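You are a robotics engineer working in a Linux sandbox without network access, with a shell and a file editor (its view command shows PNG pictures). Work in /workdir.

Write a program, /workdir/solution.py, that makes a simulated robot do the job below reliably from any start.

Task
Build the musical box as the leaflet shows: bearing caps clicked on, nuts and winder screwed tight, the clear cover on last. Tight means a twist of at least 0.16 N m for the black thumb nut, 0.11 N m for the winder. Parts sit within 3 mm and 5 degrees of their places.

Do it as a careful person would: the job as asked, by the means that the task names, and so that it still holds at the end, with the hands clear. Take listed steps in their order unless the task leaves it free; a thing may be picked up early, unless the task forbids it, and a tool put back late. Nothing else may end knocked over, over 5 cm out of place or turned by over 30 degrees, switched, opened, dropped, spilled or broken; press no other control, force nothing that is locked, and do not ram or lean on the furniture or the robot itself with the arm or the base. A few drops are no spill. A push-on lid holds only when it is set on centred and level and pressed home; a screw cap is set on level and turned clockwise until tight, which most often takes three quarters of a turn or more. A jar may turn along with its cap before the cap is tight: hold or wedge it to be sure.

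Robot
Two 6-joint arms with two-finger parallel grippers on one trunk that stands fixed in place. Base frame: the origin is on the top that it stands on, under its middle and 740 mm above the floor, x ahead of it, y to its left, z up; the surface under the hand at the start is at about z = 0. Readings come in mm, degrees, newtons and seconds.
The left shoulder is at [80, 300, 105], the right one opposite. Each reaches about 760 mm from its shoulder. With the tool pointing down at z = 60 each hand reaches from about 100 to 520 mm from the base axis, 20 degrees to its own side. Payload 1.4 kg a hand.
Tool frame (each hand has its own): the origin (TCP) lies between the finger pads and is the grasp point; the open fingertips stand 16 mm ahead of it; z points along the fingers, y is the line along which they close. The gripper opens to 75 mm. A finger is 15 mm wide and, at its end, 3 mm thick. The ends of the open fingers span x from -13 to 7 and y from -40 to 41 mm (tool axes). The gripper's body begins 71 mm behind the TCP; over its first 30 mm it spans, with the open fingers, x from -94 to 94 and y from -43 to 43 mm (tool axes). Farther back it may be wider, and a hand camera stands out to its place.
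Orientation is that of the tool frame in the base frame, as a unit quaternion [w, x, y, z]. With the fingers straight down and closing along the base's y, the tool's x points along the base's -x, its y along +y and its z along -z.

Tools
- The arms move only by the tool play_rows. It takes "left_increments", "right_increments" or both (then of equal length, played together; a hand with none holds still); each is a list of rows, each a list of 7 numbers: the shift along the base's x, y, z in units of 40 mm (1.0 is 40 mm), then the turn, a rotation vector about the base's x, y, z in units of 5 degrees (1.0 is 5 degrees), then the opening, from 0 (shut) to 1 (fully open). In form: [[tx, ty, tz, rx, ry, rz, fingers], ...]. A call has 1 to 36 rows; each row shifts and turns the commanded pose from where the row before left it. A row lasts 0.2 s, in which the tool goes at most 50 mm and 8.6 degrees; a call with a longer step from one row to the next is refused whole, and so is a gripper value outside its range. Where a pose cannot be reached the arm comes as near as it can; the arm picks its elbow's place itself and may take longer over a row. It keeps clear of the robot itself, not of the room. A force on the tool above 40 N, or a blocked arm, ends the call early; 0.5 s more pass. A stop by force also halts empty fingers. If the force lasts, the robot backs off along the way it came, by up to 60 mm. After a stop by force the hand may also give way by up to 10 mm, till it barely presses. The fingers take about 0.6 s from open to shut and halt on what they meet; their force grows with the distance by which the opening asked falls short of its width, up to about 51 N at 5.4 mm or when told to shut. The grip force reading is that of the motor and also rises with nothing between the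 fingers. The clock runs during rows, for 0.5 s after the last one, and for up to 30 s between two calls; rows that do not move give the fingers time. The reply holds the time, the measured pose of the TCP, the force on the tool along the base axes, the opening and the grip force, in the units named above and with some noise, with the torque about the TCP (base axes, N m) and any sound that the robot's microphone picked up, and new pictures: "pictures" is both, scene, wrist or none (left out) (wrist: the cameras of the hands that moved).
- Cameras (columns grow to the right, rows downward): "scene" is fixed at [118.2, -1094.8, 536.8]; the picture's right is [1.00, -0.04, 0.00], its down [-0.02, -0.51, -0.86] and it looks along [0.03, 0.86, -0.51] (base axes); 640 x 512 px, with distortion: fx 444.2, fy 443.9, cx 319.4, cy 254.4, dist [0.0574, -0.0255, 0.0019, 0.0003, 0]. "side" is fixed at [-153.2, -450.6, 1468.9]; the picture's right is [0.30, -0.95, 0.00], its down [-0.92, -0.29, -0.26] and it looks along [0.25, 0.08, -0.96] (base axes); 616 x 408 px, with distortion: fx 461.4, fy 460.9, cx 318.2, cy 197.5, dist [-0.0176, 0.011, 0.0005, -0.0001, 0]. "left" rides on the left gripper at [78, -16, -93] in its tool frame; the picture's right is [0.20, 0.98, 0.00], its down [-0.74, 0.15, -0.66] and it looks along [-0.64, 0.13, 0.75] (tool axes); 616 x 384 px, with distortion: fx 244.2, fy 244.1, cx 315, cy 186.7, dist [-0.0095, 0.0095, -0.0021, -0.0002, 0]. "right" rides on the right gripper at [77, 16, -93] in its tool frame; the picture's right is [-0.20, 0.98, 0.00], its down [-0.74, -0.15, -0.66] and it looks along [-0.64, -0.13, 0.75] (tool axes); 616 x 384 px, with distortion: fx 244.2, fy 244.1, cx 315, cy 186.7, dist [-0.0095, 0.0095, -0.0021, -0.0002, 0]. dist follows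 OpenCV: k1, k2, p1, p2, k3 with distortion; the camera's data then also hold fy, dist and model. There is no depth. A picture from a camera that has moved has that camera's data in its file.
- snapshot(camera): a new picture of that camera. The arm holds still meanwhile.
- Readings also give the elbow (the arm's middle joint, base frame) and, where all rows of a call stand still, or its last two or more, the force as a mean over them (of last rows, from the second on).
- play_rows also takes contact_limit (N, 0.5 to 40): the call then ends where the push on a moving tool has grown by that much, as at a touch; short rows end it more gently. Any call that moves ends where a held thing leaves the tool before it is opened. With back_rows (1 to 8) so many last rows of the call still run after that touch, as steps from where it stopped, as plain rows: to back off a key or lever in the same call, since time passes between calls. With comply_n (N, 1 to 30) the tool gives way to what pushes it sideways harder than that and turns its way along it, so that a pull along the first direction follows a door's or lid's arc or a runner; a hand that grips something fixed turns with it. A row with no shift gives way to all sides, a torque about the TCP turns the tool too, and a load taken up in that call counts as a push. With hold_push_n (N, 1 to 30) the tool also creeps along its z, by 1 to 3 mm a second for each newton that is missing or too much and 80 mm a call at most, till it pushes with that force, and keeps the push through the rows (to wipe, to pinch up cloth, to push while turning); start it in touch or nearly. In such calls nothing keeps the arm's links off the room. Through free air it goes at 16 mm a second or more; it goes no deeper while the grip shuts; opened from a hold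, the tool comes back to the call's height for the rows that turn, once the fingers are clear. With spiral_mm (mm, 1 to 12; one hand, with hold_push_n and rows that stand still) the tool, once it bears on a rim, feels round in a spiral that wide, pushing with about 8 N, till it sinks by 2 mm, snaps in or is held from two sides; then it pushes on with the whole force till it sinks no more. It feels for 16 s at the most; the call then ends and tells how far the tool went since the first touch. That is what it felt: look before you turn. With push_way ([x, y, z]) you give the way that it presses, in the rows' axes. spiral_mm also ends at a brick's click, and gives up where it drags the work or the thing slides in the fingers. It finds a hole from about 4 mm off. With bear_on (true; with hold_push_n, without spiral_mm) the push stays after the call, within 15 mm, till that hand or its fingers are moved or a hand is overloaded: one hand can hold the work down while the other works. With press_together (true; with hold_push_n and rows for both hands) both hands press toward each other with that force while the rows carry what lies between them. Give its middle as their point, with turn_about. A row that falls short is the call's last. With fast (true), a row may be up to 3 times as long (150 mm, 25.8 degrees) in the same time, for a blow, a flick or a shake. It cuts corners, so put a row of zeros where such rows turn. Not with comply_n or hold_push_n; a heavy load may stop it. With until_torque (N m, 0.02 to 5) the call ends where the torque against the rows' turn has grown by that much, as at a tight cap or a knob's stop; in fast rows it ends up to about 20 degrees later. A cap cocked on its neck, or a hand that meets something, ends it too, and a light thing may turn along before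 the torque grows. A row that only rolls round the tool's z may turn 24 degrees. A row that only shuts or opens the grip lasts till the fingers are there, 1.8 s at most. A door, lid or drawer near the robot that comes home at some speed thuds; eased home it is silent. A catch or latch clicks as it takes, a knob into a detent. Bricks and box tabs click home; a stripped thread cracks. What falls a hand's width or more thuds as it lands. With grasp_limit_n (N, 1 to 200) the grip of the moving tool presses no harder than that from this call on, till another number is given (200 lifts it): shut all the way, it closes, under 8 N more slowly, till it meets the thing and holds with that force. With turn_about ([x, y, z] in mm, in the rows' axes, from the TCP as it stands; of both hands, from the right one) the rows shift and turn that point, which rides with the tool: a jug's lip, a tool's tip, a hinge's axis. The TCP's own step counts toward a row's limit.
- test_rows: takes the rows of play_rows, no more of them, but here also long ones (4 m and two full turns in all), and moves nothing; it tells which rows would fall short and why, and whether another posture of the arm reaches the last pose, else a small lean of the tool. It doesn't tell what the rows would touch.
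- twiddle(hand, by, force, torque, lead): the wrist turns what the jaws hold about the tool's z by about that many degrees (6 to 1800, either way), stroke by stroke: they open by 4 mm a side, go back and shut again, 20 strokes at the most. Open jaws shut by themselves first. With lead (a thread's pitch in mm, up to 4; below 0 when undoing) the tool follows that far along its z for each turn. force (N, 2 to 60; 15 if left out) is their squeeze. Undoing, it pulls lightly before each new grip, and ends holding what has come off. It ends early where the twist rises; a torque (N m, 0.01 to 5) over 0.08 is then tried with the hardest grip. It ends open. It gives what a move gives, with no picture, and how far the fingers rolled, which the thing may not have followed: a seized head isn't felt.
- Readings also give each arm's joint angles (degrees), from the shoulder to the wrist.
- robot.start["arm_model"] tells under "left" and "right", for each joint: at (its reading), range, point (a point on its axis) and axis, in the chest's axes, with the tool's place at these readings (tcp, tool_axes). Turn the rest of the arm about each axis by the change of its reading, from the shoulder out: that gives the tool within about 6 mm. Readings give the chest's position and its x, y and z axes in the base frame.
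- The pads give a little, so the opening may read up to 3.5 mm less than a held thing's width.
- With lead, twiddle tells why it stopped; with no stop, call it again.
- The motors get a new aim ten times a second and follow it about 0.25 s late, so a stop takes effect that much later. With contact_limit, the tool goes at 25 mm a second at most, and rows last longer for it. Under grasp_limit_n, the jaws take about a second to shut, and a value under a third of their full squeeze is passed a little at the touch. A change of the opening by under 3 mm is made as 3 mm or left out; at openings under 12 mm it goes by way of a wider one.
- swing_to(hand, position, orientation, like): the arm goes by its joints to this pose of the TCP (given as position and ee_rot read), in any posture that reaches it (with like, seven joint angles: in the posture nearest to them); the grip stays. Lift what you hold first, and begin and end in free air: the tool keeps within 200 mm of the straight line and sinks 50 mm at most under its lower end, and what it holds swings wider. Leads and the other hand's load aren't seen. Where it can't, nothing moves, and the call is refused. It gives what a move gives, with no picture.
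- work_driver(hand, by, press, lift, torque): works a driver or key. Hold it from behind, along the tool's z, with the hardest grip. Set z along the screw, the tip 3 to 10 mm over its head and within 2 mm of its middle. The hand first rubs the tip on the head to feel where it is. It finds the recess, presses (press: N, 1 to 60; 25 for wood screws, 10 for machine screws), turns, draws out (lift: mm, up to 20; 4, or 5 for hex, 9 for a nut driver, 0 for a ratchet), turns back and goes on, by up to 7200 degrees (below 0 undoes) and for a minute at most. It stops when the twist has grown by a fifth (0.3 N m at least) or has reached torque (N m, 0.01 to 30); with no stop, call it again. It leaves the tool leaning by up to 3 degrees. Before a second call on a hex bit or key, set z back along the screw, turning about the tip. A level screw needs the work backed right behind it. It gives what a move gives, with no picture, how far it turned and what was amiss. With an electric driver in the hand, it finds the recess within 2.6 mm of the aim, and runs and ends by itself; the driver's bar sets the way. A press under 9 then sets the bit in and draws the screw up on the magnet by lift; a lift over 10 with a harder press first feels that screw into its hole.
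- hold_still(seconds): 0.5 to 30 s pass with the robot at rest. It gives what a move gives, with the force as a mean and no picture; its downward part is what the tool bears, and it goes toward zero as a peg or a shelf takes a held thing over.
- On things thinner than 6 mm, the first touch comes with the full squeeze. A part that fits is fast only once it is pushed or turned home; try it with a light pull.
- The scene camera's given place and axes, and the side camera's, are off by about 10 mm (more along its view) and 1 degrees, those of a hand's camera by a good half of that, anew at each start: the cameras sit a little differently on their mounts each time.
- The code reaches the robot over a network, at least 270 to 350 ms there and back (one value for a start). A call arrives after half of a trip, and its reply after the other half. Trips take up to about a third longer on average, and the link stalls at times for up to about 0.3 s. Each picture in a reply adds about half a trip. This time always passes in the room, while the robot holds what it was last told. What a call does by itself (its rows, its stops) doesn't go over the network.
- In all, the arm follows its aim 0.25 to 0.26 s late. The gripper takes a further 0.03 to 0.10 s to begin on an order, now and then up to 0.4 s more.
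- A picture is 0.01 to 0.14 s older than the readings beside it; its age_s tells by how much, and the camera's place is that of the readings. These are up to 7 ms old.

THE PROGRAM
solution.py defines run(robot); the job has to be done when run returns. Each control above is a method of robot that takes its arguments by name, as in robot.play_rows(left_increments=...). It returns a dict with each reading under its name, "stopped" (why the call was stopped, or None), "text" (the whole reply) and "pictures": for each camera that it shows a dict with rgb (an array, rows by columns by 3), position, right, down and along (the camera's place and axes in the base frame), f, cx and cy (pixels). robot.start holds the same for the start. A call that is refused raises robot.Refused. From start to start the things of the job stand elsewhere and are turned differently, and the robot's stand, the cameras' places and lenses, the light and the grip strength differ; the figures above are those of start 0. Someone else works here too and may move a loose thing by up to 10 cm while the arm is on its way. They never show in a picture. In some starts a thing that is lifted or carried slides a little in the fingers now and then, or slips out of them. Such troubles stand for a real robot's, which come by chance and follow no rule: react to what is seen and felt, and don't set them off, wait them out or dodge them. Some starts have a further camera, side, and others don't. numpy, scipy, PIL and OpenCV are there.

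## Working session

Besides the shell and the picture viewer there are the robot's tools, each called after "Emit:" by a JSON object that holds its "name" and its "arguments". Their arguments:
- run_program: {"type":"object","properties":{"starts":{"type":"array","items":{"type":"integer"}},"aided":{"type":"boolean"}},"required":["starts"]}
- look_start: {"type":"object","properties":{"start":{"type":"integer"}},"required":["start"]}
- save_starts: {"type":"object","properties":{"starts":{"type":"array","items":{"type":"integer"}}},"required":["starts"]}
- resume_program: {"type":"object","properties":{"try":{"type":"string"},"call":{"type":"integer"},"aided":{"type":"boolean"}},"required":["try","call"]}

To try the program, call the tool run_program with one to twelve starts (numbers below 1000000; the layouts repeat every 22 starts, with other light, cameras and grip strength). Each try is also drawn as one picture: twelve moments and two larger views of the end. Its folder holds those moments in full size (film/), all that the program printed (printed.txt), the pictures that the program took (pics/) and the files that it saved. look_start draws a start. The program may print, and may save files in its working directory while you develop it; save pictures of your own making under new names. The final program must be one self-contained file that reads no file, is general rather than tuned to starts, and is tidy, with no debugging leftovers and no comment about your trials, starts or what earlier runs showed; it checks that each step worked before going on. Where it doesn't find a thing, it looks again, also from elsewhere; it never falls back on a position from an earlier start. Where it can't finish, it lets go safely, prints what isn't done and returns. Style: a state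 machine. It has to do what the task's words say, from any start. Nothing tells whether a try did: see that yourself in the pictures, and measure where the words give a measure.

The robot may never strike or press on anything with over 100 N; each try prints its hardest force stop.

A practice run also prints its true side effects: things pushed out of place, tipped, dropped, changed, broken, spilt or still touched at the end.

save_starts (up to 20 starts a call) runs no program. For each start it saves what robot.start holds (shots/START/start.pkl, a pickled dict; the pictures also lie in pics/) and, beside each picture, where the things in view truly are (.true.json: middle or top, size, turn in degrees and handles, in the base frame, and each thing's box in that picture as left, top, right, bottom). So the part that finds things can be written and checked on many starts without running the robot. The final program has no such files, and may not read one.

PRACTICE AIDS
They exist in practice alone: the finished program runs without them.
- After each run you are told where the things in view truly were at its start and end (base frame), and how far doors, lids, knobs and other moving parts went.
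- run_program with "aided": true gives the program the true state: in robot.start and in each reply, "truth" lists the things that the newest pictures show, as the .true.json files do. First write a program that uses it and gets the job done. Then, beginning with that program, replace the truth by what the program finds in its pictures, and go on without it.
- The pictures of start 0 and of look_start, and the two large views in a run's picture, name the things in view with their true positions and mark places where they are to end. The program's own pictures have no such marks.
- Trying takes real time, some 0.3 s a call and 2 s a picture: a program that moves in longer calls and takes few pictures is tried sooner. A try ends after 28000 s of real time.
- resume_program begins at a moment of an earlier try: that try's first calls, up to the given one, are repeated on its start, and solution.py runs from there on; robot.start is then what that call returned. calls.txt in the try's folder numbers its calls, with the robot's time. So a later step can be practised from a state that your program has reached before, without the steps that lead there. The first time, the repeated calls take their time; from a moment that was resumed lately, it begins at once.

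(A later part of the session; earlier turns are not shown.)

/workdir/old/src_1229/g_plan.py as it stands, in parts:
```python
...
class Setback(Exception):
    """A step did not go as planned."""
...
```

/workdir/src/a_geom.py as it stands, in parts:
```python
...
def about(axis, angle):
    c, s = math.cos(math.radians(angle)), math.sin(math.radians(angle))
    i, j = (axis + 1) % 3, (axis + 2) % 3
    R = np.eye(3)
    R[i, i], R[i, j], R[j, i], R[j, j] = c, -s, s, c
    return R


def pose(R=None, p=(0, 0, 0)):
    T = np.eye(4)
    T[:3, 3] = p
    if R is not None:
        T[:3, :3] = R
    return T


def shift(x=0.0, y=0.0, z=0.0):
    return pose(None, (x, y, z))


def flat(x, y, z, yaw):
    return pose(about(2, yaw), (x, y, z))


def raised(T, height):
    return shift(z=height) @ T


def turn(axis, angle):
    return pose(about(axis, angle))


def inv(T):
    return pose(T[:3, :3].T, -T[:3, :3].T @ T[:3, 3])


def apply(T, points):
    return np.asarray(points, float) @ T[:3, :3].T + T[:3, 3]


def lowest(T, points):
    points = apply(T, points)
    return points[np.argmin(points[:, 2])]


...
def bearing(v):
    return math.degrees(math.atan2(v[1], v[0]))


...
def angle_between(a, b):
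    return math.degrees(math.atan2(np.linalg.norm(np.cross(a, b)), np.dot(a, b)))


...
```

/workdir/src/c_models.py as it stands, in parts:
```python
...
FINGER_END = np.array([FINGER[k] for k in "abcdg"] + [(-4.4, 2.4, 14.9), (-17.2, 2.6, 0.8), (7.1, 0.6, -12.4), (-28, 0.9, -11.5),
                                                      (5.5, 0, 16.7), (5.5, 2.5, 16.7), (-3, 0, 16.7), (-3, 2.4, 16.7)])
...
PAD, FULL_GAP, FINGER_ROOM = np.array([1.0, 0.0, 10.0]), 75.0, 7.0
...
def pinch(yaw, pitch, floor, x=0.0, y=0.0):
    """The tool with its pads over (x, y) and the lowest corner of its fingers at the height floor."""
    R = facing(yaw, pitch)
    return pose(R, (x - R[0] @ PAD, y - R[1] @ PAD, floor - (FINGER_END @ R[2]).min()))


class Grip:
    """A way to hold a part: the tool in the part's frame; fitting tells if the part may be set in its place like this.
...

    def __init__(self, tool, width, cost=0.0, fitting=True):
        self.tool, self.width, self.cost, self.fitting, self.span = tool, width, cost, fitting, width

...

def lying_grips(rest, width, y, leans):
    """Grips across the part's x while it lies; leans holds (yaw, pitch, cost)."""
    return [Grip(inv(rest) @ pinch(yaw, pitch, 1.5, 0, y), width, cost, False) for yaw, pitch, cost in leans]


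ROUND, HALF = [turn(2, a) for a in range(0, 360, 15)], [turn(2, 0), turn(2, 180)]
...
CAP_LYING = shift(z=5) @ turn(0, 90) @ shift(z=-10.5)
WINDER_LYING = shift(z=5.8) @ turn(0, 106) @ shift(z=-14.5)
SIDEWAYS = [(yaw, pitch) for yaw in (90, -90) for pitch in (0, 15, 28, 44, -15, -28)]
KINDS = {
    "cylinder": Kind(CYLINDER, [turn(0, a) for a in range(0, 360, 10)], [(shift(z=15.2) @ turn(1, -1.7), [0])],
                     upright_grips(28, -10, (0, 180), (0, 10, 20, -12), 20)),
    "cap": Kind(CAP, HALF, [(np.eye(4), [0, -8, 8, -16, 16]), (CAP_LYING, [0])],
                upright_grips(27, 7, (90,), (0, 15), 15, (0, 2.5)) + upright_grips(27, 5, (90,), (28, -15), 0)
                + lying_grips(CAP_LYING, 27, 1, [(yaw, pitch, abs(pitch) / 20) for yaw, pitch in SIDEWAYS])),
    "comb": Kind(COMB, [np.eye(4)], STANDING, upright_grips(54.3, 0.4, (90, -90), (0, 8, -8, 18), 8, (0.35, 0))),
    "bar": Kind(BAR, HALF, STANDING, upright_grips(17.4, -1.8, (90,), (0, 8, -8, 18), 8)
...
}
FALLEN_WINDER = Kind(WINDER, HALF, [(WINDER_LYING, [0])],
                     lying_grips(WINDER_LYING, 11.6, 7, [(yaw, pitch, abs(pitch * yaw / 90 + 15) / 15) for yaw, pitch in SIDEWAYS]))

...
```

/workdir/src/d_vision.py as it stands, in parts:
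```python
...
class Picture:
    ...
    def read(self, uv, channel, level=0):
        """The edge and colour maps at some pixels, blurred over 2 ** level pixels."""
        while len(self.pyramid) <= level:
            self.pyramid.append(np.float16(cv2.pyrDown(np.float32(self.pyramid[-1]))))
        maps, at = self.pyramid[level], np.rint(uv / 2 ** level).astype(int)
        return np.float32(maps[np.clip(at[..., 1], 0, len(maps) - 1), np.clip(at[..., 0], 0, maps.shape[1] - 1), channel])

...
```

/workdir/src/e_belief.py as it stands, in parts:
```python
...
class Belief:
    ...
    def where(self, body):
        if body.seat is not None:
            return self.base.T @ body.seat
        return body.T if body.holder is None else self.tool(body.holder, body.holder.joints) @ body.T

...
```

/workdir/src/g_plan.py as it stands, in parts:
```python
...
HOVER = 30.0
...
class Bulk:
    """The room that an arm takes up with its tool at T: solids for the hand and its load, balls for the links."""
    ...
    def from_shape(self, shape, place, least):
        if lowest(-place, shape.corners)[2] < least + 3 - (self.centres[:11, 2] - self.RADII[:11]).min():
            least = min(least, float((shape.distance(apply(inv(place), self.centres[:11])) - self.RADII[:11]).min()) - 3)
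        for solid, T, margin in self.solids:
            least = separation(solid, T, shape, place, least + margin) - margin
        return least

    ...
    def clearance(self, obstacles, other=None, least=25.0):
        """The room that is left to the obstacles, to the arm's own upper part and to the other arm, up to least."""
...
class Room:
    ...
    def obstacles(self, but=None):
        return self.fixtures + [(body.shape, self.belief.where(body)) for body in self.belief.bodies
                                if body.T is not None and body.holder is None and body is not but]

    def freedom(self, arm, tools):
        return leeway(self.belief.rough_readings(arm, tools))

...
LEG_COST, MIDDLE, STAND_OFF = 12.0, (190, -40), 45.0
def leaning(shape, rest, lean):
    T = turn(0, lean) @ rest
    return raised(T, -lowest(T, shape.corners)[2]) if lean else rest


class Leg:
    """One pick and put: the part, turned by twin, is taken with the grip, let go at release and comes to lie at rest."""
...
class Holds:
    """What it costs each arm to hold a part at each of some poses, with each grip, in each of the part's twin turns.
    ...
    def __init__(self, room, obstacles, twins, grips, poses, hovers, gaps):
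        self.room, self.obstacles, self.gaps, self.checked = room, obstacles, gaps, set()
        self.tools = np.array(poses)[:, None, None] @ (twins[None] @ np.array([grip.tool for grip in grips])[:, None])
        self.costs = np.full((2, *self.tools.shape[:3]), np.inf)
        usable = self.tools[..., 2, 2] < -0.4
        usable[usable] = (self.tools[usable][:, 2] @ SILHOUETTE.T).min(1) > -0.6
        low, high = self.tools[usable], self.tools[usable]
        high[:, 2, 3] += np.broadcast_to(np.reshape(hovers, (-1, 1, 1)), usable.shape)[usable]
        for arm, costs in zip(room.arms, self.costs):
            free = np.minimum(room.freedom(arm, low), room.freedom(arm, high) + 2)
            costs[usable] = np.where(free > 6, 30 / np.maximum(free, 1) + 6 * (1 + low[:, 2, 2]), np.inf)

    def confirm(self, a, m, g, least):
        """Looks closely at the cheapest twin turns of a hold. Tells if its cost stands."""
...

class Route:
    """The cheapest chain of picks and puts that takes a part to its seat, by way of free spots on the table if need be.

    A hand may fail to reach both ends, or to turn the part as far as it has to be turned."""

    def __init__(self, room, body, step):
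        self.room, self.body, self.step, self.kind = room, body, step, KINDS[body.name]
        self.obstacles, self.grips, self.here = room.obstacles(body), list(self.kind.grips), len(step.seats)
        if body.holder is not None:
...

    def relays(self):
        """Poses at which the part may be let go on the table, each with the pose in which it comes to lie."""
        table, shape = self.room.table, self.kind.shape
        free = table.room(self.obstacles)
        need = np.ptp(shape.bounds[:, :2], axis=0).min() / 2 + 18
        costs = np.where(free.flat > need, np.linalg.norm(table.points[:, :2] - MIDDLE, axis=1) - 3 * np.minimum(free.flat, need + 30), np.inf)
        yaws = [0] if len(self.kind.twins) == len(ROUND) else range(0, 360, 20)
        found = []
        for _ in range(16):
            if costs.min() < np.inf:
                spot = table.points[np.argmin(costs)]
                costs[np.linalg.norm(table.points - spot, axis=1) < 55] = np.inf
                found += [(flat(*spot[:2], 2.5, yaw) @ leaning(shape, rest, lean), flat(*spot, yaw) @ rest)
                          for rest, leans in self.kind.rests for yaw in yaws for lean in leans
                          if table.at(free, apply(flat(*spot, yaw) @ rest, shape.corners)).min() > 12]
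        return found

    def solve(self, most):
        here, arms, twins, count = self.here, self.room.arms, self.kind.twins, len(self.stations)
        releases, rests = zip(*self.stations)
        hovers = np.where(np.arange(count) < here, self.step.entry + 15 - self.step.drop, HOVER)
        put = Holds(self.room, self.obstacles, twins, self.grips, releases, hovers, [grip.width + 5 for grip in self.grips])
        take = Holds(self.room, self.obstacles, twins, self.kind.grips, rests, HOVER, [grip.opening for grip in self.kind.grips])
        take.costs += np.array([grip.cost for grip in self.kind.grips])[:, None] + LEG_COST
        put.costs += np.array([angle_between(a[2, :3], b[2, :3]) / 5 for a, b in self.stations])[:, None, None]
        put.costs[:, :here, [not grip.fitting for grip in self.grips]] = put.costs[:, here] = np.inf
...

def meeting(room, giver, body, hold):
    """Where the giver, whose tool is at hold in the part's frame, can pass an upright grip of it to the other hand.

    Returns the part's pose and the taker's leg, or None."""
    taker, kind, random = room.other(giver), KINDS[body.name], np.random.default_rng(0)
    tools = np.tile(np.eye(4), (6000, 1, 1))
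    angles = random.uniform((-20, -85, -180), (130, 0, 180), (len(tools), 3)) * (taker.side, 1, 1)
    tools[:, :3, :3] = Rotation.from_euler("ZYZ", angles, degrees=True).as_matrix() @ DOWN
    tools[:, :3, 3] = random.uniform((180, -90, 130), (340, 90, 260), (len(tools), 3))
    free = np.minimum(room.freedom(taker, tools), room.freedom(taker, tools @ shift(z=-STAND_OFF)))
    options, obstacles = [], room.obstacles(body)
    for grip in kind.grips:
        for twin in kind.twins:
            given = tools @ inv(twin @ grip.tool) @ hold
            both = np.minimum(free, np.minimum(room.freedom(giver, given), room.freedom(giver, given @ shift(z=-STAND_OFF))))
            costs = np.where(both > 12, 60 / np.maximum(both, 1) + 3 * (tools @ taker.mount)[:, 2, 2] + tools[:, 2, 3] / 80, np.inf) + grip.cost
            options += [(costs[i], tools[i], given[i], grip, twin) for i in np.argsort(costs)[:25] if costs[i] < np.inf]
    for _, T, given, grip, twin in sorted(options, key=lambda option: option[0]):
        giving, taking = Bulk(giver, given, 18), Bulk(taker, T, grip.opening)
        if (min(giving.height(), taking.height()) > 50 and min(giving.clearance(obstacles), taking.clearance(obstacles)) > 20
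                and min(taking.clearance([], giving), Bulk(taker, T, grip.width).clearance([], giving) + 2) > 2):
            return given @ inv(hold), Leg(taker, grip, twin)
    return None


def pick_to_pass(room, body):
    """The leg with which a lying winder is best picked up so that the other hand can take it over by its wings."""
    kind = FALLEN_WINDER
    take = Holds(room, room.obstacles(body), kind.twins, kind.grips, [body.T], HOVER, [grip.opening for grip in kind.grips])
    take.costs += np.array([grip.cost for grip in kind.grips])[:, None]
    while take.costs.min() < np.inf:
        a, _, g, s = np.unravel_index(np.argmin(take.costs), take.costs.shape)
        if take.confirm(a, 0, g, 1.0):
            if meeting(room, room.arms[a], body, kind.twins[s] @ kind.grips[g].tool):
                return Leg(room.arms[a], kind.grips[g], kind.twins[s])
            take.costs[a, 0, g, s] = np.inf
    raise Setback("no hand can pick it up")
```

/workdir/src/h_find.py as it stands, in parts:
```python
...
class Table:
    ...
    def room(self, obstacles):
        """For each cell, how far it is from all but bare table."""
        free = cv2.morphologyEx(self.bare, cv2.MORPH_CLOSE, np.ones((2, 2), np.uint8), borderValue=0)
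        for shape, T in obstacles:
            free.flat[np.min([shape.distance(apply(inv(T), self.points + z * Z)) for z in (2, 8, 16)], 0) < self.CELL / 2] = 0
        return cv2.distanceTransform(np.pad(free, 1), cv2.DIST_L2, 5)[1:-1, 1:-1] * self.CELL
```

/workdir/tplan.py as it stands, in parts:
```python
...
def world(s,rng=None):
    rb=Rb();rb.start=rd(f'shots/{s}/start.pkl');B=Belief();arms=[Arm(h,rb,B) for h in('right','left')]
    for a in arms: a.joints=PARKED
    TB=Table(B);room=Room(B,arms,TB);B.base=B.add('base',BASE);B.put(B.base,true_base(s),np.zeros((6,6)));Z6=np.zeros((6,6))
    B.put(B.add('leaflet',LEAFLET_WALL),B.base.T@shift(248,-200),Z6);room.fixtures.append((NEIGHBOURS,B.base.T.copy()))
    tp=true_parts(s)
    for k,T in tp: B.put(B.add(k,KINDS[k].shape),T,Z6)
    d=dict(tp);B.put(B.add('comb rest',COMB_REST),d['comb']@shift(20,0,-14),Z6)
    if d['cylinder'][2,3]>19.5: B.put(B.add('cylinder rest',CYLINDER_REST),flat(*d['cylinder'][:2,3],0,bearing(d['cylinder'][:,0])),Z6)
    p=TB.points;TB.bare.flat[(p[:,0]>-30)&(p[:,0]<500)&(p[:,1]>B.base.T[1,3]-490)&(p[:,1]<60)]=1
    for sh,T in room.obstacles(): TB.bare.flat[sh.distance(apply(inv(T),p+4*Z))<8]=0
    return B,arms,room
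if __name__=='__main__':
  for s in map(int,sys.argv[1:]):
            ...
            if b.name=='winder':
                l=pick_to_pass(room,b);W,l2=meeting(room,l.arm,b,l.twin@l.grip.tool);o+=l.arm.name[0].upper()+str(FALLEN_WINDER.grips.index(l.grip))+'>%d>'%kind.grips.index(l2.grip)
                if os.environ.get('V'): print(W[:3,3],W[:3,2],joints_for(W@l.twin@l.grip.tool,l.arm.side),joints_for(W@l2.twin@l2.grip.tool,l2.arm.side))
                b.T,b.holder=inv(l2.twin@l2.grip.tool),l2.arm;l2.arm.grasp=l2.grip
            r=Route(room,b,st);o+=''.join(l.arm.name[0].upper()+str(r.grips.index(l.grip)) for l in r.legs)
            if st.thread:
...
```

```bash
cd /workdir && (MODS=abcdefgh timeout 550 python3 tplan.py 4 5 6 7 8 9 10 11 12 > v/o1.txt 2>&1 & MODS=abcdefgh timeout 550 python3 tplan.py 13 14 15 16 17 18 19 20 21 > v/o2.txt 2>&1; wait); cat v/o1.txt v/o2.txt; V=1 MODS=abcdefgh python3 tplan.py 0 1
```

```text
4 140 cyl:L5 cap:R15L0 cap:R15L0 com:R0L4 bar:R1L4 nut:L5/L0,235 nut:R5/L0,235 bar:R0L0 win:R7>0>L3/L0,240 bra:R3L1 whe:L0 cov:L42
5 -160 cyl:R0 cap:R11L7R0 cap:R4L7R0 com:R1 bar:R4 nut:R1/R0,235 nut:R0/R0,240 bar:R0 win:R4>0>L3/R0,230 bra:R1 whe:R0 cov:R10
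6 140 cyl:L5 cap:R5R7L0 cap:R15L1 com:FAIL(no hand can take it there) bar:R1L4 nut:R0L0/L0,235 nut:R1/L0,235 bar:L1 win:R4>2>L3/L0,240 bra:L1 whe:L0 cov:L42
7 -160 cyl:R0 cap:R11L7R0 cap:FAIL(no hand can take it there) com:R1 bar:R4 nut:R0/R0,235 nut:R0/R0,240 bar:R0 win:R4>0>L3/R0,230 bra:R0 whe:R0 cov:R10
8 -160 cyl:R0 cap:R10L7R0 cap:R12L7R0 com:R0 bar:R4 nut:R0/R0,235 nut:R0/R0,240 bar:R0 win:FAIL(no hand can pick it up) bra:R0 whe:R0 cov:R10
9 140 cyl:L4 cap:R11L7L0 cap:L10R7L0 com:R0L4 bar:R0L4 nut:R0L0/L0,235 nut:L0/L0,235 bar:R0L0 win:R7>0>L3/L0,240 bra:R1 whe:L1 cov:L42
10 90 cyl:L5 cap:R15L1 cap:R15L1 com:R1 bar:R5 nut:R5/L0,235 nut:R1/L0,230 bar:R0L0 win:R4>2>L3/L0,235 bra:R1 whe:R0 cov:L38
11 40 cyl:L4 cap:R4R7R1(4s) cap:FAIL(no hand can take it there) com:R1 bar:R5 nut:R1/L0,235 nut:R0/R0,230 bar:R5 win:R8>0>L3/L0,235 bra:R1 whe:R0 cov:L38
12 140 cyl:L5 cap:R7L0 cap:R11L15L1(4s) com:FAIL(no hand can take it there) bar:R2L4 nut:R0L0/L0,235 nut:R1/L0,235 bar:L0 win:FAIL(no hand can pick it up) bra:R1 whe:R5 cov:L42
13 140 cyl:L4 cap:R10R15L0 cap:FAIL(no hand can take it there) com:L5 bar:R1L4 nut:L5/L0,240 nut:R1/L0,235 bar:R0L0 win:L4>0>R3L0/L0,245 bra:R2L0 whe:L0 cov:L38
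14 -60 cyl:R3 cap:FAIL(no hand can take it there) cap:R10L7R0 com:R0 bar:R4 nut:R0/R0,230 nut:R0/R0,235 bar:R1 win:R7>0>L3/L0,230 bra:R0 whe:R0 cov:R14
15 140 cyl:L4 cap:R5R7L0 cap:R15L0 com:R0L4 bar:R1L4 nut:L5/L0,235 nut:R1/L0,235 bar:R0L0 win:R0>0>L3/L0,240 bra:L1 whe:R1 cov:L42
16 140 cyl:L4 cap:R7L0 cap:FAIL(no hand can take it there) com:FAIL(no hand can take it there) bar:R1L5 nut:R0L0/L0,235 nut:R1/L0,235 bar:L1 win:R7>0>L3/L0,240 bra:R1 whe:L0 cov:L42
17 140 cyl:L4 cap:R10L7L0 cap:R5L7L0 com:R0L4 bar:R0L4 nut:R0L0/L0,235 nut:L1/L0,235 bar:R0L0 win:R7>0>L3/L0,240 bra:R1 whe:R5 cov:L42
18 140 cyl:L4 cap:R11L7L0 cap:R7L1 com:R0L5 bar:R0L4 nut:L5/L0,235 nut:R1/L0,235 bar:L1 win:R2>2>L3/L0,240 bra:R1 whe:L1 cov:L42
19 -160 cyl:R4 cap:R7R0 cap:R7R0 com:R1 bar:R4 nut:R0/R0,235 nut:R0/R0,240 bar:R0 win:R7>0>L3/R0,230 bra:R1 whe:R0 cov:R10
20 40 cyl:R0 cap:R10L7R1 cap:R15L1 com:R1 bar:R5 nut:R1/L0,235 nut:R0/R0,230 bar:R5 win:R6>0>L3/L0,235 bra:R1 whe:R0 cov:L39
21 90 cyl:L5 cap:R7R1 cap:R10L7L0 com:R1 bar:R5 nut:L1/L0,240 nut:R1/L0,235 bar:R5 win:R7>0>L3/L0,240 bra:R1 whe:R0 cov:L38
[221.56 -91.16 161.08] [0.44 0.75 0.49] [ 79.78 -42.01 143.58  21.03 133.1   -5.08] [ 40.79  17.13 101.37  43.16  30.99  80.75]
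0 -160 cyl:R4 cap:R7R0 cap:R4L7R0 com:R0 bar:R4 nut:R0/R0,235 nut:R1/R0,240 bar:R0 win:R7>0>L3/R0,230 bra:R0 whe:R0 cov:R10
[207.96 -36.67 123.25] [-0.67  0.69  0.27] [ 28.36 -12.87 141.54  23.28  37.04  82.79] [ 88.99 -11.48 131.91  11.14 135.09  -6.79]
1 140 cyl:L4 cap:R10R15L0 cap:R5R15L0 com:L5 bar:R1L4 nut:R0L0/L0,235 nut:L1/L0,235 bar:L3L0 win:R4>2>L3/L0,240 bra:R1 whe:R5 cov:L42
```

```bash
cd /workdir && cat > tp2.py <<'E'
src=open('tplan.py').read();exec(src[:src.index("if __name__")])
for a in sys.argv[1:]:
    s,k,i=a.split(':');s=int(s);B,arms,room=world(s)
    for st in STEPS:
        b=[b for b in B.bodies if b.name==st.name and b.seat is None][0]
        if st.name==k and [x for x in STEPS if x.name==k].index(st)==int(i): break
        b.seat=st.seat
    kind=FALLEN_WINDER if k=='winder' else KINDS[k];obs=room.obstacles(b);names=['pole','pR','pL','nb']+[x.name for x in B.bodies if x is not b]
    print(a,b.T[:3,3],bearing(b.T[:,0]))
    for arm in arms:
        for gi,g in enumerate(kind.grips):
            for tw in kind.twins:
                T=b.T@tw@g.tool
                if T[2,2]>-.4 or (T[2]@SILHOUETTE.T).min()<-.6: continue
                f=min(room.freedom(arm,T),room.freedom(arm,raised(T,30))+2)
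                if f<0: continue
                bk=Bulk(arm,T,g.opening);c=[bk.from_shape(*o,25) for o in obs]
                print('  ',arm.name,gi,'free %.0f self %.1f'%(f,bk.clearance([])),names[int(np.argmin(c))],'%.1f'%min(c),'meet %s'%bool(meeting(room,arm,b,tw@g.tool)) if k=='winder' else '')
    if k=='comb':
        r=Route.__new__(Route);r.room,r.kind,r.obstacles=room,kind,obs;rl=r.relays();print(len(rl),sorted({tuple(x[1][:2,3].astype(int).tolist()) for x in rl}))
E
MODS=abcdefgh python3 tp2.py 6:comb:0 12:comb:0 16:comb:0 7:cap:1 11:cap:1 13:cap:1 14:cap:0 16:cap:1 8:winder:0 12:winder:0
```

```text
6:comb:0 [ 308. -128.   14.] -5.0
   right 0 free 27 self 25.0 comb rest 6.4 
   right 1 free 33 self 25.0 comb rest 8.0 
   right 2 free 21 self 25.0 comb rest 5.6 
   right 3 free 39 self 25.0 comb rest 7.4 
   left 7 free 23 self 25.0 comb rest 7.4 
30 [(316, -256), (372, -280), (428, -280)]
12:comb:0 [421. -87.  14.] 13.0
   right 0 free 16 self 25.0 comb rest 6.4 
   right 1 free 20 self 25.0 comb rest 8.0 
   right 2 free 12 self 25.0 comb rest 5.6 
   right 3 free 24 self 25.0 comb rest 7.4 
   right 4 free 17 self 25.0 comb rest 6.4 
   right 5 free 13 self 25.0 comb rest 8.0 
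   right 6 free 20 self 25.0 comb rest 5.6 
   right 7 free 8 self 25.0 cover -1.4 
36 [(252, -216), (260, -272)]
16:comb:0 [ 383. -122.   14.] -1.0
   right 0 free 22 self 25.0 comb rest 6.4 
   right 1 free 27 self 25.0 comb rest 8.0 
   right 2 free 16 self 25.0 comb rest 5.6 
   right 3 free 34 self 25.0 comb rest 7.4 
   right 4 free 5 self 25.0 comb rest 6.4 
   right 5 free 1 self 25.0 comb rest 8.0 
   right 6 free 8 self 25.0 comb rest 5.6 
2 [(236, -296)]
7:cap:1 [ 164.6  -237.56    5.  ] -26.0
   right 4 free 26 self -17.0 base -1.8 
   right 5 free 21 self -19.1 pR 0.3 
   right 6 free 17 self -23.9 pR -21.5 
   right 7 free 13 self -21.8 pR -29.1 
   right 8 free 22 self -15.8 base -12.0 
   right 9 free 17 self -0.3 base -25.5 
   right 14 free 13 self -31.5 pR -30.3 
   right 15 free 10 self -31.5 pR -36.2 
   left 12 free 27 self 25.0 base -8.5 
   left 13 free 59 self 25.0 base -27.8 
11:cap:1 [378.5 -99.    5. ] 90.0
   right 10 free 21 self 25.0 cover -16.3 
   right 11 free 39 self 25.0 cover -8.9 
   right 12 free 55 self 25.0 cover -7.3 
   right 13 free 46 self 25.0 base -18.4 
   left 12 free 30 self 25.0 cover -7.3 
   left 13 free 51 self 25.0 base -18.4 
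13:cap:1 [401.66 -20.82   5.  ] 100.0
   right 10 free 5 self 25.0 cover -15.7 
   right 11 free 32 self 25.0 cover -6.5 
   right 12 free 52 self 25.0 cover -6.8 
   right 13 free 61 self 25.0 cover -5.0 
   left 9 free 1 self 25.0 cover -5.8 
   left 11 free 22 self 25.0 cover -6.5 
   left 12 free 37 self 25.0 cover -6.8 
   left 13 free 50 self 25.0 cover -5.0 
14:cap:0 [ 479.28 -251.81    5.  ] 147.0
   right 10 free 15 self 25.0 cover -17.3 
   right 11 free 31 self 25.0 cover -12.3 
   right 12 free 44 self 25.0 cover -1.4 
   right 13 free 51 self 25.0 comb -8.5 
16:cap:1 [421.53 -13.73   5.  ] 94.0
   right 11 free 28 self 25.0 cover -9.1 
   right 12 free 47 self 25.0 cover -13.6 
   right 13 free 61 self 25.0 cover -14.1 
   left 11 free 21 self 25.0 cover -9.1 
   left 12 free 40 self 25.0 cover -13.6 
   left 13 free 54 self 25.0 cover -14.1 
8:winder:0 [ 464.56 -296.21    9.8 ] -56.0
   right 0 free 19 self 25.0 cover -16.8 meet True
   right 1 free 38 self 25.0 cover -6.2 meet True
   right 2 free 54 self 25.0 cover 0.9 meet True
   right 3 free 50 self 25.0 comb rest -4.9 meet False
12:winder:0 [ 171.36 -302.33    9.8 ] -132.0
   right 0 free 25 self -11.9 pR 9.0 meet True
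   right 1 free 20 self -14.3 pR 0.3 meet True
   right 2 free 17 self -25.0 pR -15.3 meet True
   right 3 free 10 self -24.0 pR -22.6 meet False
   right 4 free 22 self -10.4 pR 21.3 meet True
   right 5 free 18 self -5.5 pole 25.0 meet True
   right 6 free 4 self -24.2 pR -8.3 meet True
   right 10 free 14 self -26.1 pR -26.9 meet True
   right 11 free 12 self -24.0 pR -28.7 meet True
   left 3 free 42 self 25.0 pR -22.6 meet False
```

```bash
cd /workdir && python3 - <<'E'
p='src/c_models.py';s=open(p).read()
s=s.replace('''def lying_grips(rest, width, y, leans):
    """Grips across the part's x while it lies; leans holds (yaw, pitch, cost)."""
    return [Grip(inv(rest) @ pinch(yaw, pitch, 1.5, 0, y), width, cost, False) for yaw, pitch, cost in leans]
''','''def lying_cap_grips():
    """Across the whole cap, or else along one of its legs."""
    across = [Grip(inv(CAP_LYING) @ pinch(yaw, pitch, 1.5, 0, 1), 27, abs(pitch) / 20, False) for yaw, pitch in SIDEWAYS]
    return across + [Grip(inv(CAP_LYING) @ turn(2, yaw) @ pinch(0, pitch, 1.5, -12.5 if pitch > 0 else 12.5, 1.65 * side), 17.7, 8, False)
                     for yaw, side in ((0, 1), (180, -1)) for pitch in (0, 20, 30, 40, -15, -28)]


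def lying_winder_grips():
    """By the socket, which is round, so that the hand may also lean sideways."""
    return [Grip(turn(2, lean) @ inv(WINDER_LYING) @ pinch(yaw, pitch, 1.5 + abs(lean) / 4, 0, 7), 11.6,
                 abs(pitch * yaw / 90 + 15) / 15 + abs(lean) / 2, False) for yaw, pitch in SIDEWAYS for lean in (0, 14, -14)]
''')
s=s.replace('''
                + lying_grips(CAP_LYING, 27, 1, [(yaw, pitch, abs(pitch) / 20) for yaw, pitch in SIDEWAYS])),''',''' + lying_cap_grips()),''')
s=s.replace('''[(WINDER_LYING, [0])],
                     lying_grips(WINDER_LYING, 11.6, 7, [(yaw, pitch, abs(pitch * yaw / 90 + 15) / 15) for yaw, pitch in SIDEWAYS]))''','''[(WINDER_LYING, [0])], lying_winder_grips())''')
open(p,'w').write(s)
p='src/g_plan.py';s=open(p).read()
a=s.index("        table, shape = self.room.table");b=s.index("    def solve(self")
s=s[:a]+'''        table, shape, found = self.room.table, self.kind.shape, []
        free = table.room(self.obstacles)
        spots = table.points[free.flat > 16]
        yaws = [0] if len(self.kind.twins) == len(ROUND) else range(0, 360, 20)
        corners = apply(self.kind.rests[0][0], shape.corners)
        footprint = np.linspace(corners.min(0), corners.max(0), 6)
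        footprint = np.array([(x, y, 0) for x in footprint[:, 0] for y in footprint[:, 1]])
        margins = np.array([table.at(free, spots[:, None] + footprint @ about(2, yaw).T).min(1) for yaw in yaws]).T
        costs = np.linalg.norm(spots[:, :2] - MIDDLE, axis=1) - 4 * np.minimum(margins.max(1), 40)
        costs[margins.max(1) < 10] = np.inf
        for _ in range(16):
            if costs.min(initial=np.inf) < np.inf:
                i = np.argmin(costs)
                costs[np.linalg.norm(spots - spots[i], axis=1) < 50] = np.inf
                found += [(flat(*spots[i, :2], 2.5, yaw) @ leaning(shape, rest, lean), flat(*spots[i], yaw) @ rest)
                          for rest, leans in self.kind.rests for lean in leans for yaw, margin in zip(yaws, margins[i]) if margin > 10]
        return found

'''+s[b:]
open(p,'w').write(s)
E
sed -i 's/&(p\[:,1\]<60)\]=1/\&(p[:,1]<150)]=1/' tplan.py
(MODS=abcdefgh timeout 550 python3 tplan.py 6 7 8 11 > v/o1.txt 2>&1 & MODS=abcdefgh timeout 550 python3 tplan.py 12 13 14 16 > v/o2.txt 2>&1; wait); cat v/o1.txt v/o2.txt
```

```text
6 140 cyl:L5 cap:R5L7L0 cap:R15L0 com:R1L4 bar:R1L4 nut:R0L0/L0,235 nut:R1/L0,235 bar:L1 win:R12>2>L3/L0,240 bra:L1 whe:L0 cov:L42
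7 -160 cyl:R0 cap:R11L7R0 cap:FAIL(no hand can take it there) com:R1 bar:R4 nut:R0/R0,235 nut:R0/R0,240 bar:R0 win:R12>0>L3/R0,230 bra:R0 whe:R0 cov:R10
8 -160 cyl:R0 cap:R10L7R0 cap:R12L7R0 com:R0 bar:R4 nut:R0/R0,235 nut:R0/R0,240 bar:R0 win:R5>1>L3/R0,230 bra:R0 whe:R0 cov:R10
11 40 cyl:L4 cap:R4L7R1(4s) cap:R18R15L1(4s) com:R1 bar:R5 nut:R1/L0,235 nut:R0/R0,230 bar:R5 win:R24>0>L3/L0,235 bra:R1 whe:R0 cov:L38
12 140 cyl:L5 cap:L7L0 cap:R11L7L0 com:R1L4 bar:R2L4 nut:R0L0/L0,235 nut:R1/L0,235 bar:L0 win:R13>0>L3/L0,240 bra:R1 whe:R5 cov:L42
13 140 cyl:L4 cap:R10L7L0 cap:R18R15L0(3s) com:L5 bar:R1L4 nut:L5/L0,240 nut:R1/L0,235 bar:R0L0 win:L12>0>R3L0/L0,245 bra:R2L1 whe:L0 cov:L38
14 -60 cyl:R3 cap:FAIL(no hand can take it there) cap:R10L7R0 com:R0 bar:R4 nut:R0/R0,230 nut:R0/R0,235 bar:R1 win:R21>0>L3/L0,230 bra:R0 whe:R0 cov:R14
16 140 cyl:L4 cap:R7L0 cap:R18R7L0 com:R0L4 bar:R1L4 nut:R0L0/L0,235 nut:R1/L0,235 bar:L1 win:R21>0>L3/L0,240 bra:R1 whe:L0 cov:L42
```

```bash
cd /workdir && sed -i "s/print('  ',arm.name,gi,'free %.0f self %.1f'%(f,bk.clearance(\[\]))/dd=[(sh.distance(apply(inv(U),bk.centres[11:]))-bk.RADII[11:]) for sh,U,_ in bk.solids];print('  ',arm.name,gi,np.unravel_index(np.argmin(dd),(4,8))[0],np.unravel_index(np.argmin(dd),(4,8))[1],'free %.0f self %.1f'%(f,bk.clearance([]))/" tp2.py && MODS=abcdefgh python3 tp2.py 7:cap:1 14:cap:0; cat runs/012_start0/solution.py | head -40; cat runs/012_start0/printed.txt | head
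```

```text
7:cap:1 [ 164.6  -237.56    5.  ] -26.0
   right 4 3 7 free 26 self -17.0 base -1.8 
   right 5 3 7 free 21 self -19.1 pR 0.3 
   right 6 2 7 free 17 self -23.9 pR -21.5 
   right 7 3 7 free 13 self -21.8 pR -29.1 
   right 8 3 7 free 22 self -15.8 base -12.0 
   right 9 3 5 free 17 self -0.3 base -25.5 
   right 14 2 7 free 13 self -31.5 pR -30.3 
   right 15 2 7 free 10 self -31.5 pR -36.2 
   right 16 3 7 free 27 self 7.3 base -0.4 
   right 17 2 7 free 20 self -5.0 pR -1.4 
   right 18 2 7 free 18 self -5.9 pR -9.0 
   right 19 2 7 free 9 self -5.4 pR -11.0 
   right 20 3 7 free 23 self 8.8 base -15.1 
   right 21 3 7 free 19 self 9.7 base -17.5 
   right 22 2 7 free 16 self -5.8 pR -6.8 
   right 26 2 7 free 18 self -5.1 pR -11.0 
   right 27 2 7 free 17 self -3.4 pR -11.0 
   left 12 3 0 free 27 self 25.0 base -8.5 
   left 13 3 4 free 59 self 25.0 base -27.8 
   left 18 0 1 free 17 self 25.0 pR -9.0 
   left 19 2 0 free 35 self 25.0 pR -11.0 
   left 26 1 0 free 0 self 25.0 pR -11.0 
   left 27 2 0 free 2 self 25.0 pR -11.0 
14:cap:0 [ 479.28 -251.81    5.  ] 147.0
   right 10 2 0 free 15 self 25.0 cover -17.3 
   right 11 3 0 free 31 self 25.0 cover -12.3 
   right 12 0 5 free 44 self 25.0 cover -1.4 
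   right 13 0 6 free 51 self 25.0 comb -8.5 
   right 22 3 0 free 11 self 25.0 leaflet -34.2 
   right 23 3 2 free 40 self 25.0 cover -19.1 
   right 24 3 3 free 51 self 25.0 cover -31.6 
   right 25 1 7 free 59 self 25.0 cover -41.0 
import sys
sys.path.insert(0, "/workdir")
from devsol import run
```

```bash
cd /workdir && python3 - <<'E'
p='src/g_plan.py';s=open(p).read()
a=s.index("class Route:");b=s.index("    def relays(self)")
s=s[:a]+'''def picks(room, body, twins, grips):
    """The free ways to pick a body up where it lies, the cheapest first."""
    take = Holds(room, room.obstacles(body), twins, grips, [body.T], HOVER, [grip.opening for grip in grips])
    take.costs += np.array([grip.cost for grip in grips])[:, None]
    while take.costs.min() < np.inf:
        a, _, g, s = np.unravel_index(np.argmin(take.costs), take.costs.shape)
        if take.confirm(a, 0, g, 1.0) and np.argmin(take.costs[a, 0, g]) == s:
            yield Leg(room.arms[a], grips[g], twins[s])
            take.costs[a, 0, g, s] = np.inf


def skewed(body, kind):
    """Slightly turned forms of the usual grips, for a part that lies in a tight spot."""
    grips = []
    for grip, twin in itertools.product(kind.grips, kind.twins):
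        T = body.T @ twin @ grip.tool
        for yaw, pitch in itertools.product((-13, 0, 13), (-7, 0, 7)) if T[2, 2] < -0.4 else ():
            turned = pose(about(2, yaw) @ T[:3, :3] @ about(1, pitch), apply(T, PAD)) @ shift(*-PAD)
            turned = raised(turned, lowest(T, FINGER_END)[2] - lowest(turned, FINGER_END)[2])
            grips.append(Grip(inv(body.T) @ turned, grip.width, grip.cost + abs(yaw) / 3, False, grip.span))
    return grips


class Route:
    """The cheapest chain of picks and puts that takes a part to its seat, by way of free spots on the table if need be.

    A hand may fail to reach both ends, or to turn the part as far as it has to be turned."""

    def __init__(self, room, body, step):
        self.room, self.body, self.step, self.kind = room, body, step, KINDS[body.name]
        self.obstacles, self.here = room.obstacles(body), len(step.seats)
        seats = [room.belief.base.T @ seat for seat in step.seats]
        self.stations = [(raised(seat, step.drop), seat) for seat in seats] + [(body.T, body.T)]
        if self.solve(2 * LEG_COST):
            return
        self.stations += self.relays()
        if self.solve():
            return
        if body.holder or not self.solve(odd=[leg.grip for leg in itertools.islice(picks(room, body, ROUND[:1], skewed(body, self.kind)), 6)]):
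            raise Setback("no hand can take it there")

'''+s[b:]
a=s.index("    def solve(self");b=s.index("def meeting(")
s=s[:a]+'''    def solve(self, most=1e6, odd=()):
        """Looks for legs that cost no more than most. The odd grips serve for the first pick alone."""
        here, arms, twins, count, holder = self.here, self.room.arms, self.kind.twins, len(self.stations), self.body.holder
        usual, releases, rests = len(self.kind.grips), *zip(*self.stations)
        grips = [*self.kind.grips, *odd, *([Grip(inv(self.body.T), holder.grasp.width, 0, holder.grasp.fitting)] if holder else [])]
        hovers = np.where(np.arange(count) < here, self.step.entry + 15 - self.step.drop, HOVER)
        put = Holds(self.room, self.obstacles, twins, grips, releases, hovers, [grip.width + 5 for grip in grips])
        take = Holds(self.room, self.obstacles, twins, grips, rests, HOVER, [grip.opening for grip in grips])
        take.costs += np.array([grip.cost for grip in grips])[:, None] + LEG_COST
        take.costs[:, here + 1:, usual:] = np.inf
        put.costs += np.array([angle_between(a[2, :3], b[2, :3]) / 5 for a, b in self.stations])[:, None, None]
        put.costs[:, :here, [not grip.fitting for grip in grips]] = put.costs[:, here] = np.inf
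        for _ in range(600):
            takes, puts = take.costs.min(3), put.costs.min(3)
            to_go = np.where(np.arange(count) < here, 0, np.inf)
            for _ in range(4):
                holding = (puts + to_go[:, None]).min(1)
                to_go[here:] = (takes + holding[:, None]).min((0, 2))[here:]
            hold = (arms.index(holder), len(grips) - 1) if holder else None
            if (holding[hold] + LEG_COST if hold else to_go[here]) > most:
                return False
            m, sound, self.legs = here, True, []
            while m >= here and len(self.legs) < 5:
                a, g = hold or np.unravel_index(np.argmin(takes[:, m] + holding), holding.shape)
                end = int(np.argmin(puts[a, :, g] + to_go))
                sound &= (bool(hold) or take.confirm(a, m, g, 1.0)) & put.confirm(a, end, g, 0.0 if end < here else 4.0)
                self.legs.append(Leg(arms[a], grips[g], twins[np.argmin(take.costs[a, m, g])], end < here,
                                     *(T @ twins[np.argmin(put.costs[a, end, g])] for T in self.stations[end])))
                m, hold = end, None
            if sound:
                return True
        return False


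'''+s[b:]
a=s.index("def pick_to_pass(")
s=s[:a]+'''def pick_to_pass(room, body):
    """The leg with which a lying winder is best picked up so that the other hand can take it over by its wings."""
    for leg in itertools.chain(picks(room, body, HALF, FALLEN_WINDER.grips), picks(room, body, HALF[:1], skewed(body, FALLEN_WINDER))):
        if meeting(room, leg.arm, body, leg.twin @ leg.grip.tool):
            return leg
    raise Setback("no hand can pick it up")
'''
s=s.replace("(twins[None] @ np.array([grip.tool for grip in grips])[:, None])","(np.array(twins) @ np.array([grip.tool for grip in grips])[:, None])")
open(p,'w').write(s)
p='src/a_geom.py';s=open(p).read();open(p,'w').write('import itertools\n'+s)
p='src/c_models.py';s=open(p).read()
s=s.replace('''    def __init__(self, tool, width, cost=0.0, fitting=True):
        self.tool, self.width, self.cost, self.fitting, self.span = tool, width, cost, fitting, width''','''    def __init__(self, tool, width, cost=0.0, fitting=True, span=None):
        self.tool, self.width, self.cost, self.fitting, self.span = tool, width, cost, fitting, span or width''')
open(p,'w').write(s)
s=open('tplan.py').read()
s=s.replace("str(r.grips.index(l.grip))","(str(kind.grips.index(l.grip)) if l.grip in kind.grips else '*')").replace("str(FALLEN_WINDER.grips.index(l.grip))","(str(FALLEN_WINDER.grips.index(l.grip)) if l.grip in FALLEN_WINDER.grips else '*')")
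open('tplan.py','w').write(s)
E
MODS=abcdefgh timeout 550 python3 tplan.py 7 14
```

```text
7 -160 cyl:R0 cap:R11L7R0 cap:R*L7R0(5s) com:R1 bar:R4 nut:R0/R0,235 nut:R0/R0,240 bar:R0 win:R12>0>L*/R0,230 bra:R0 whe:R0 cov:R10
14 -60 cyl:R3 cap:R*L15R1 cap:R10L7R0 com:R0 bar:R4 nut:R0/R0,230 nut:R0/R0,235 bar:R1 win:R21>0>L*/L0,230 bra:R0 whe:R0 cov:R14
```

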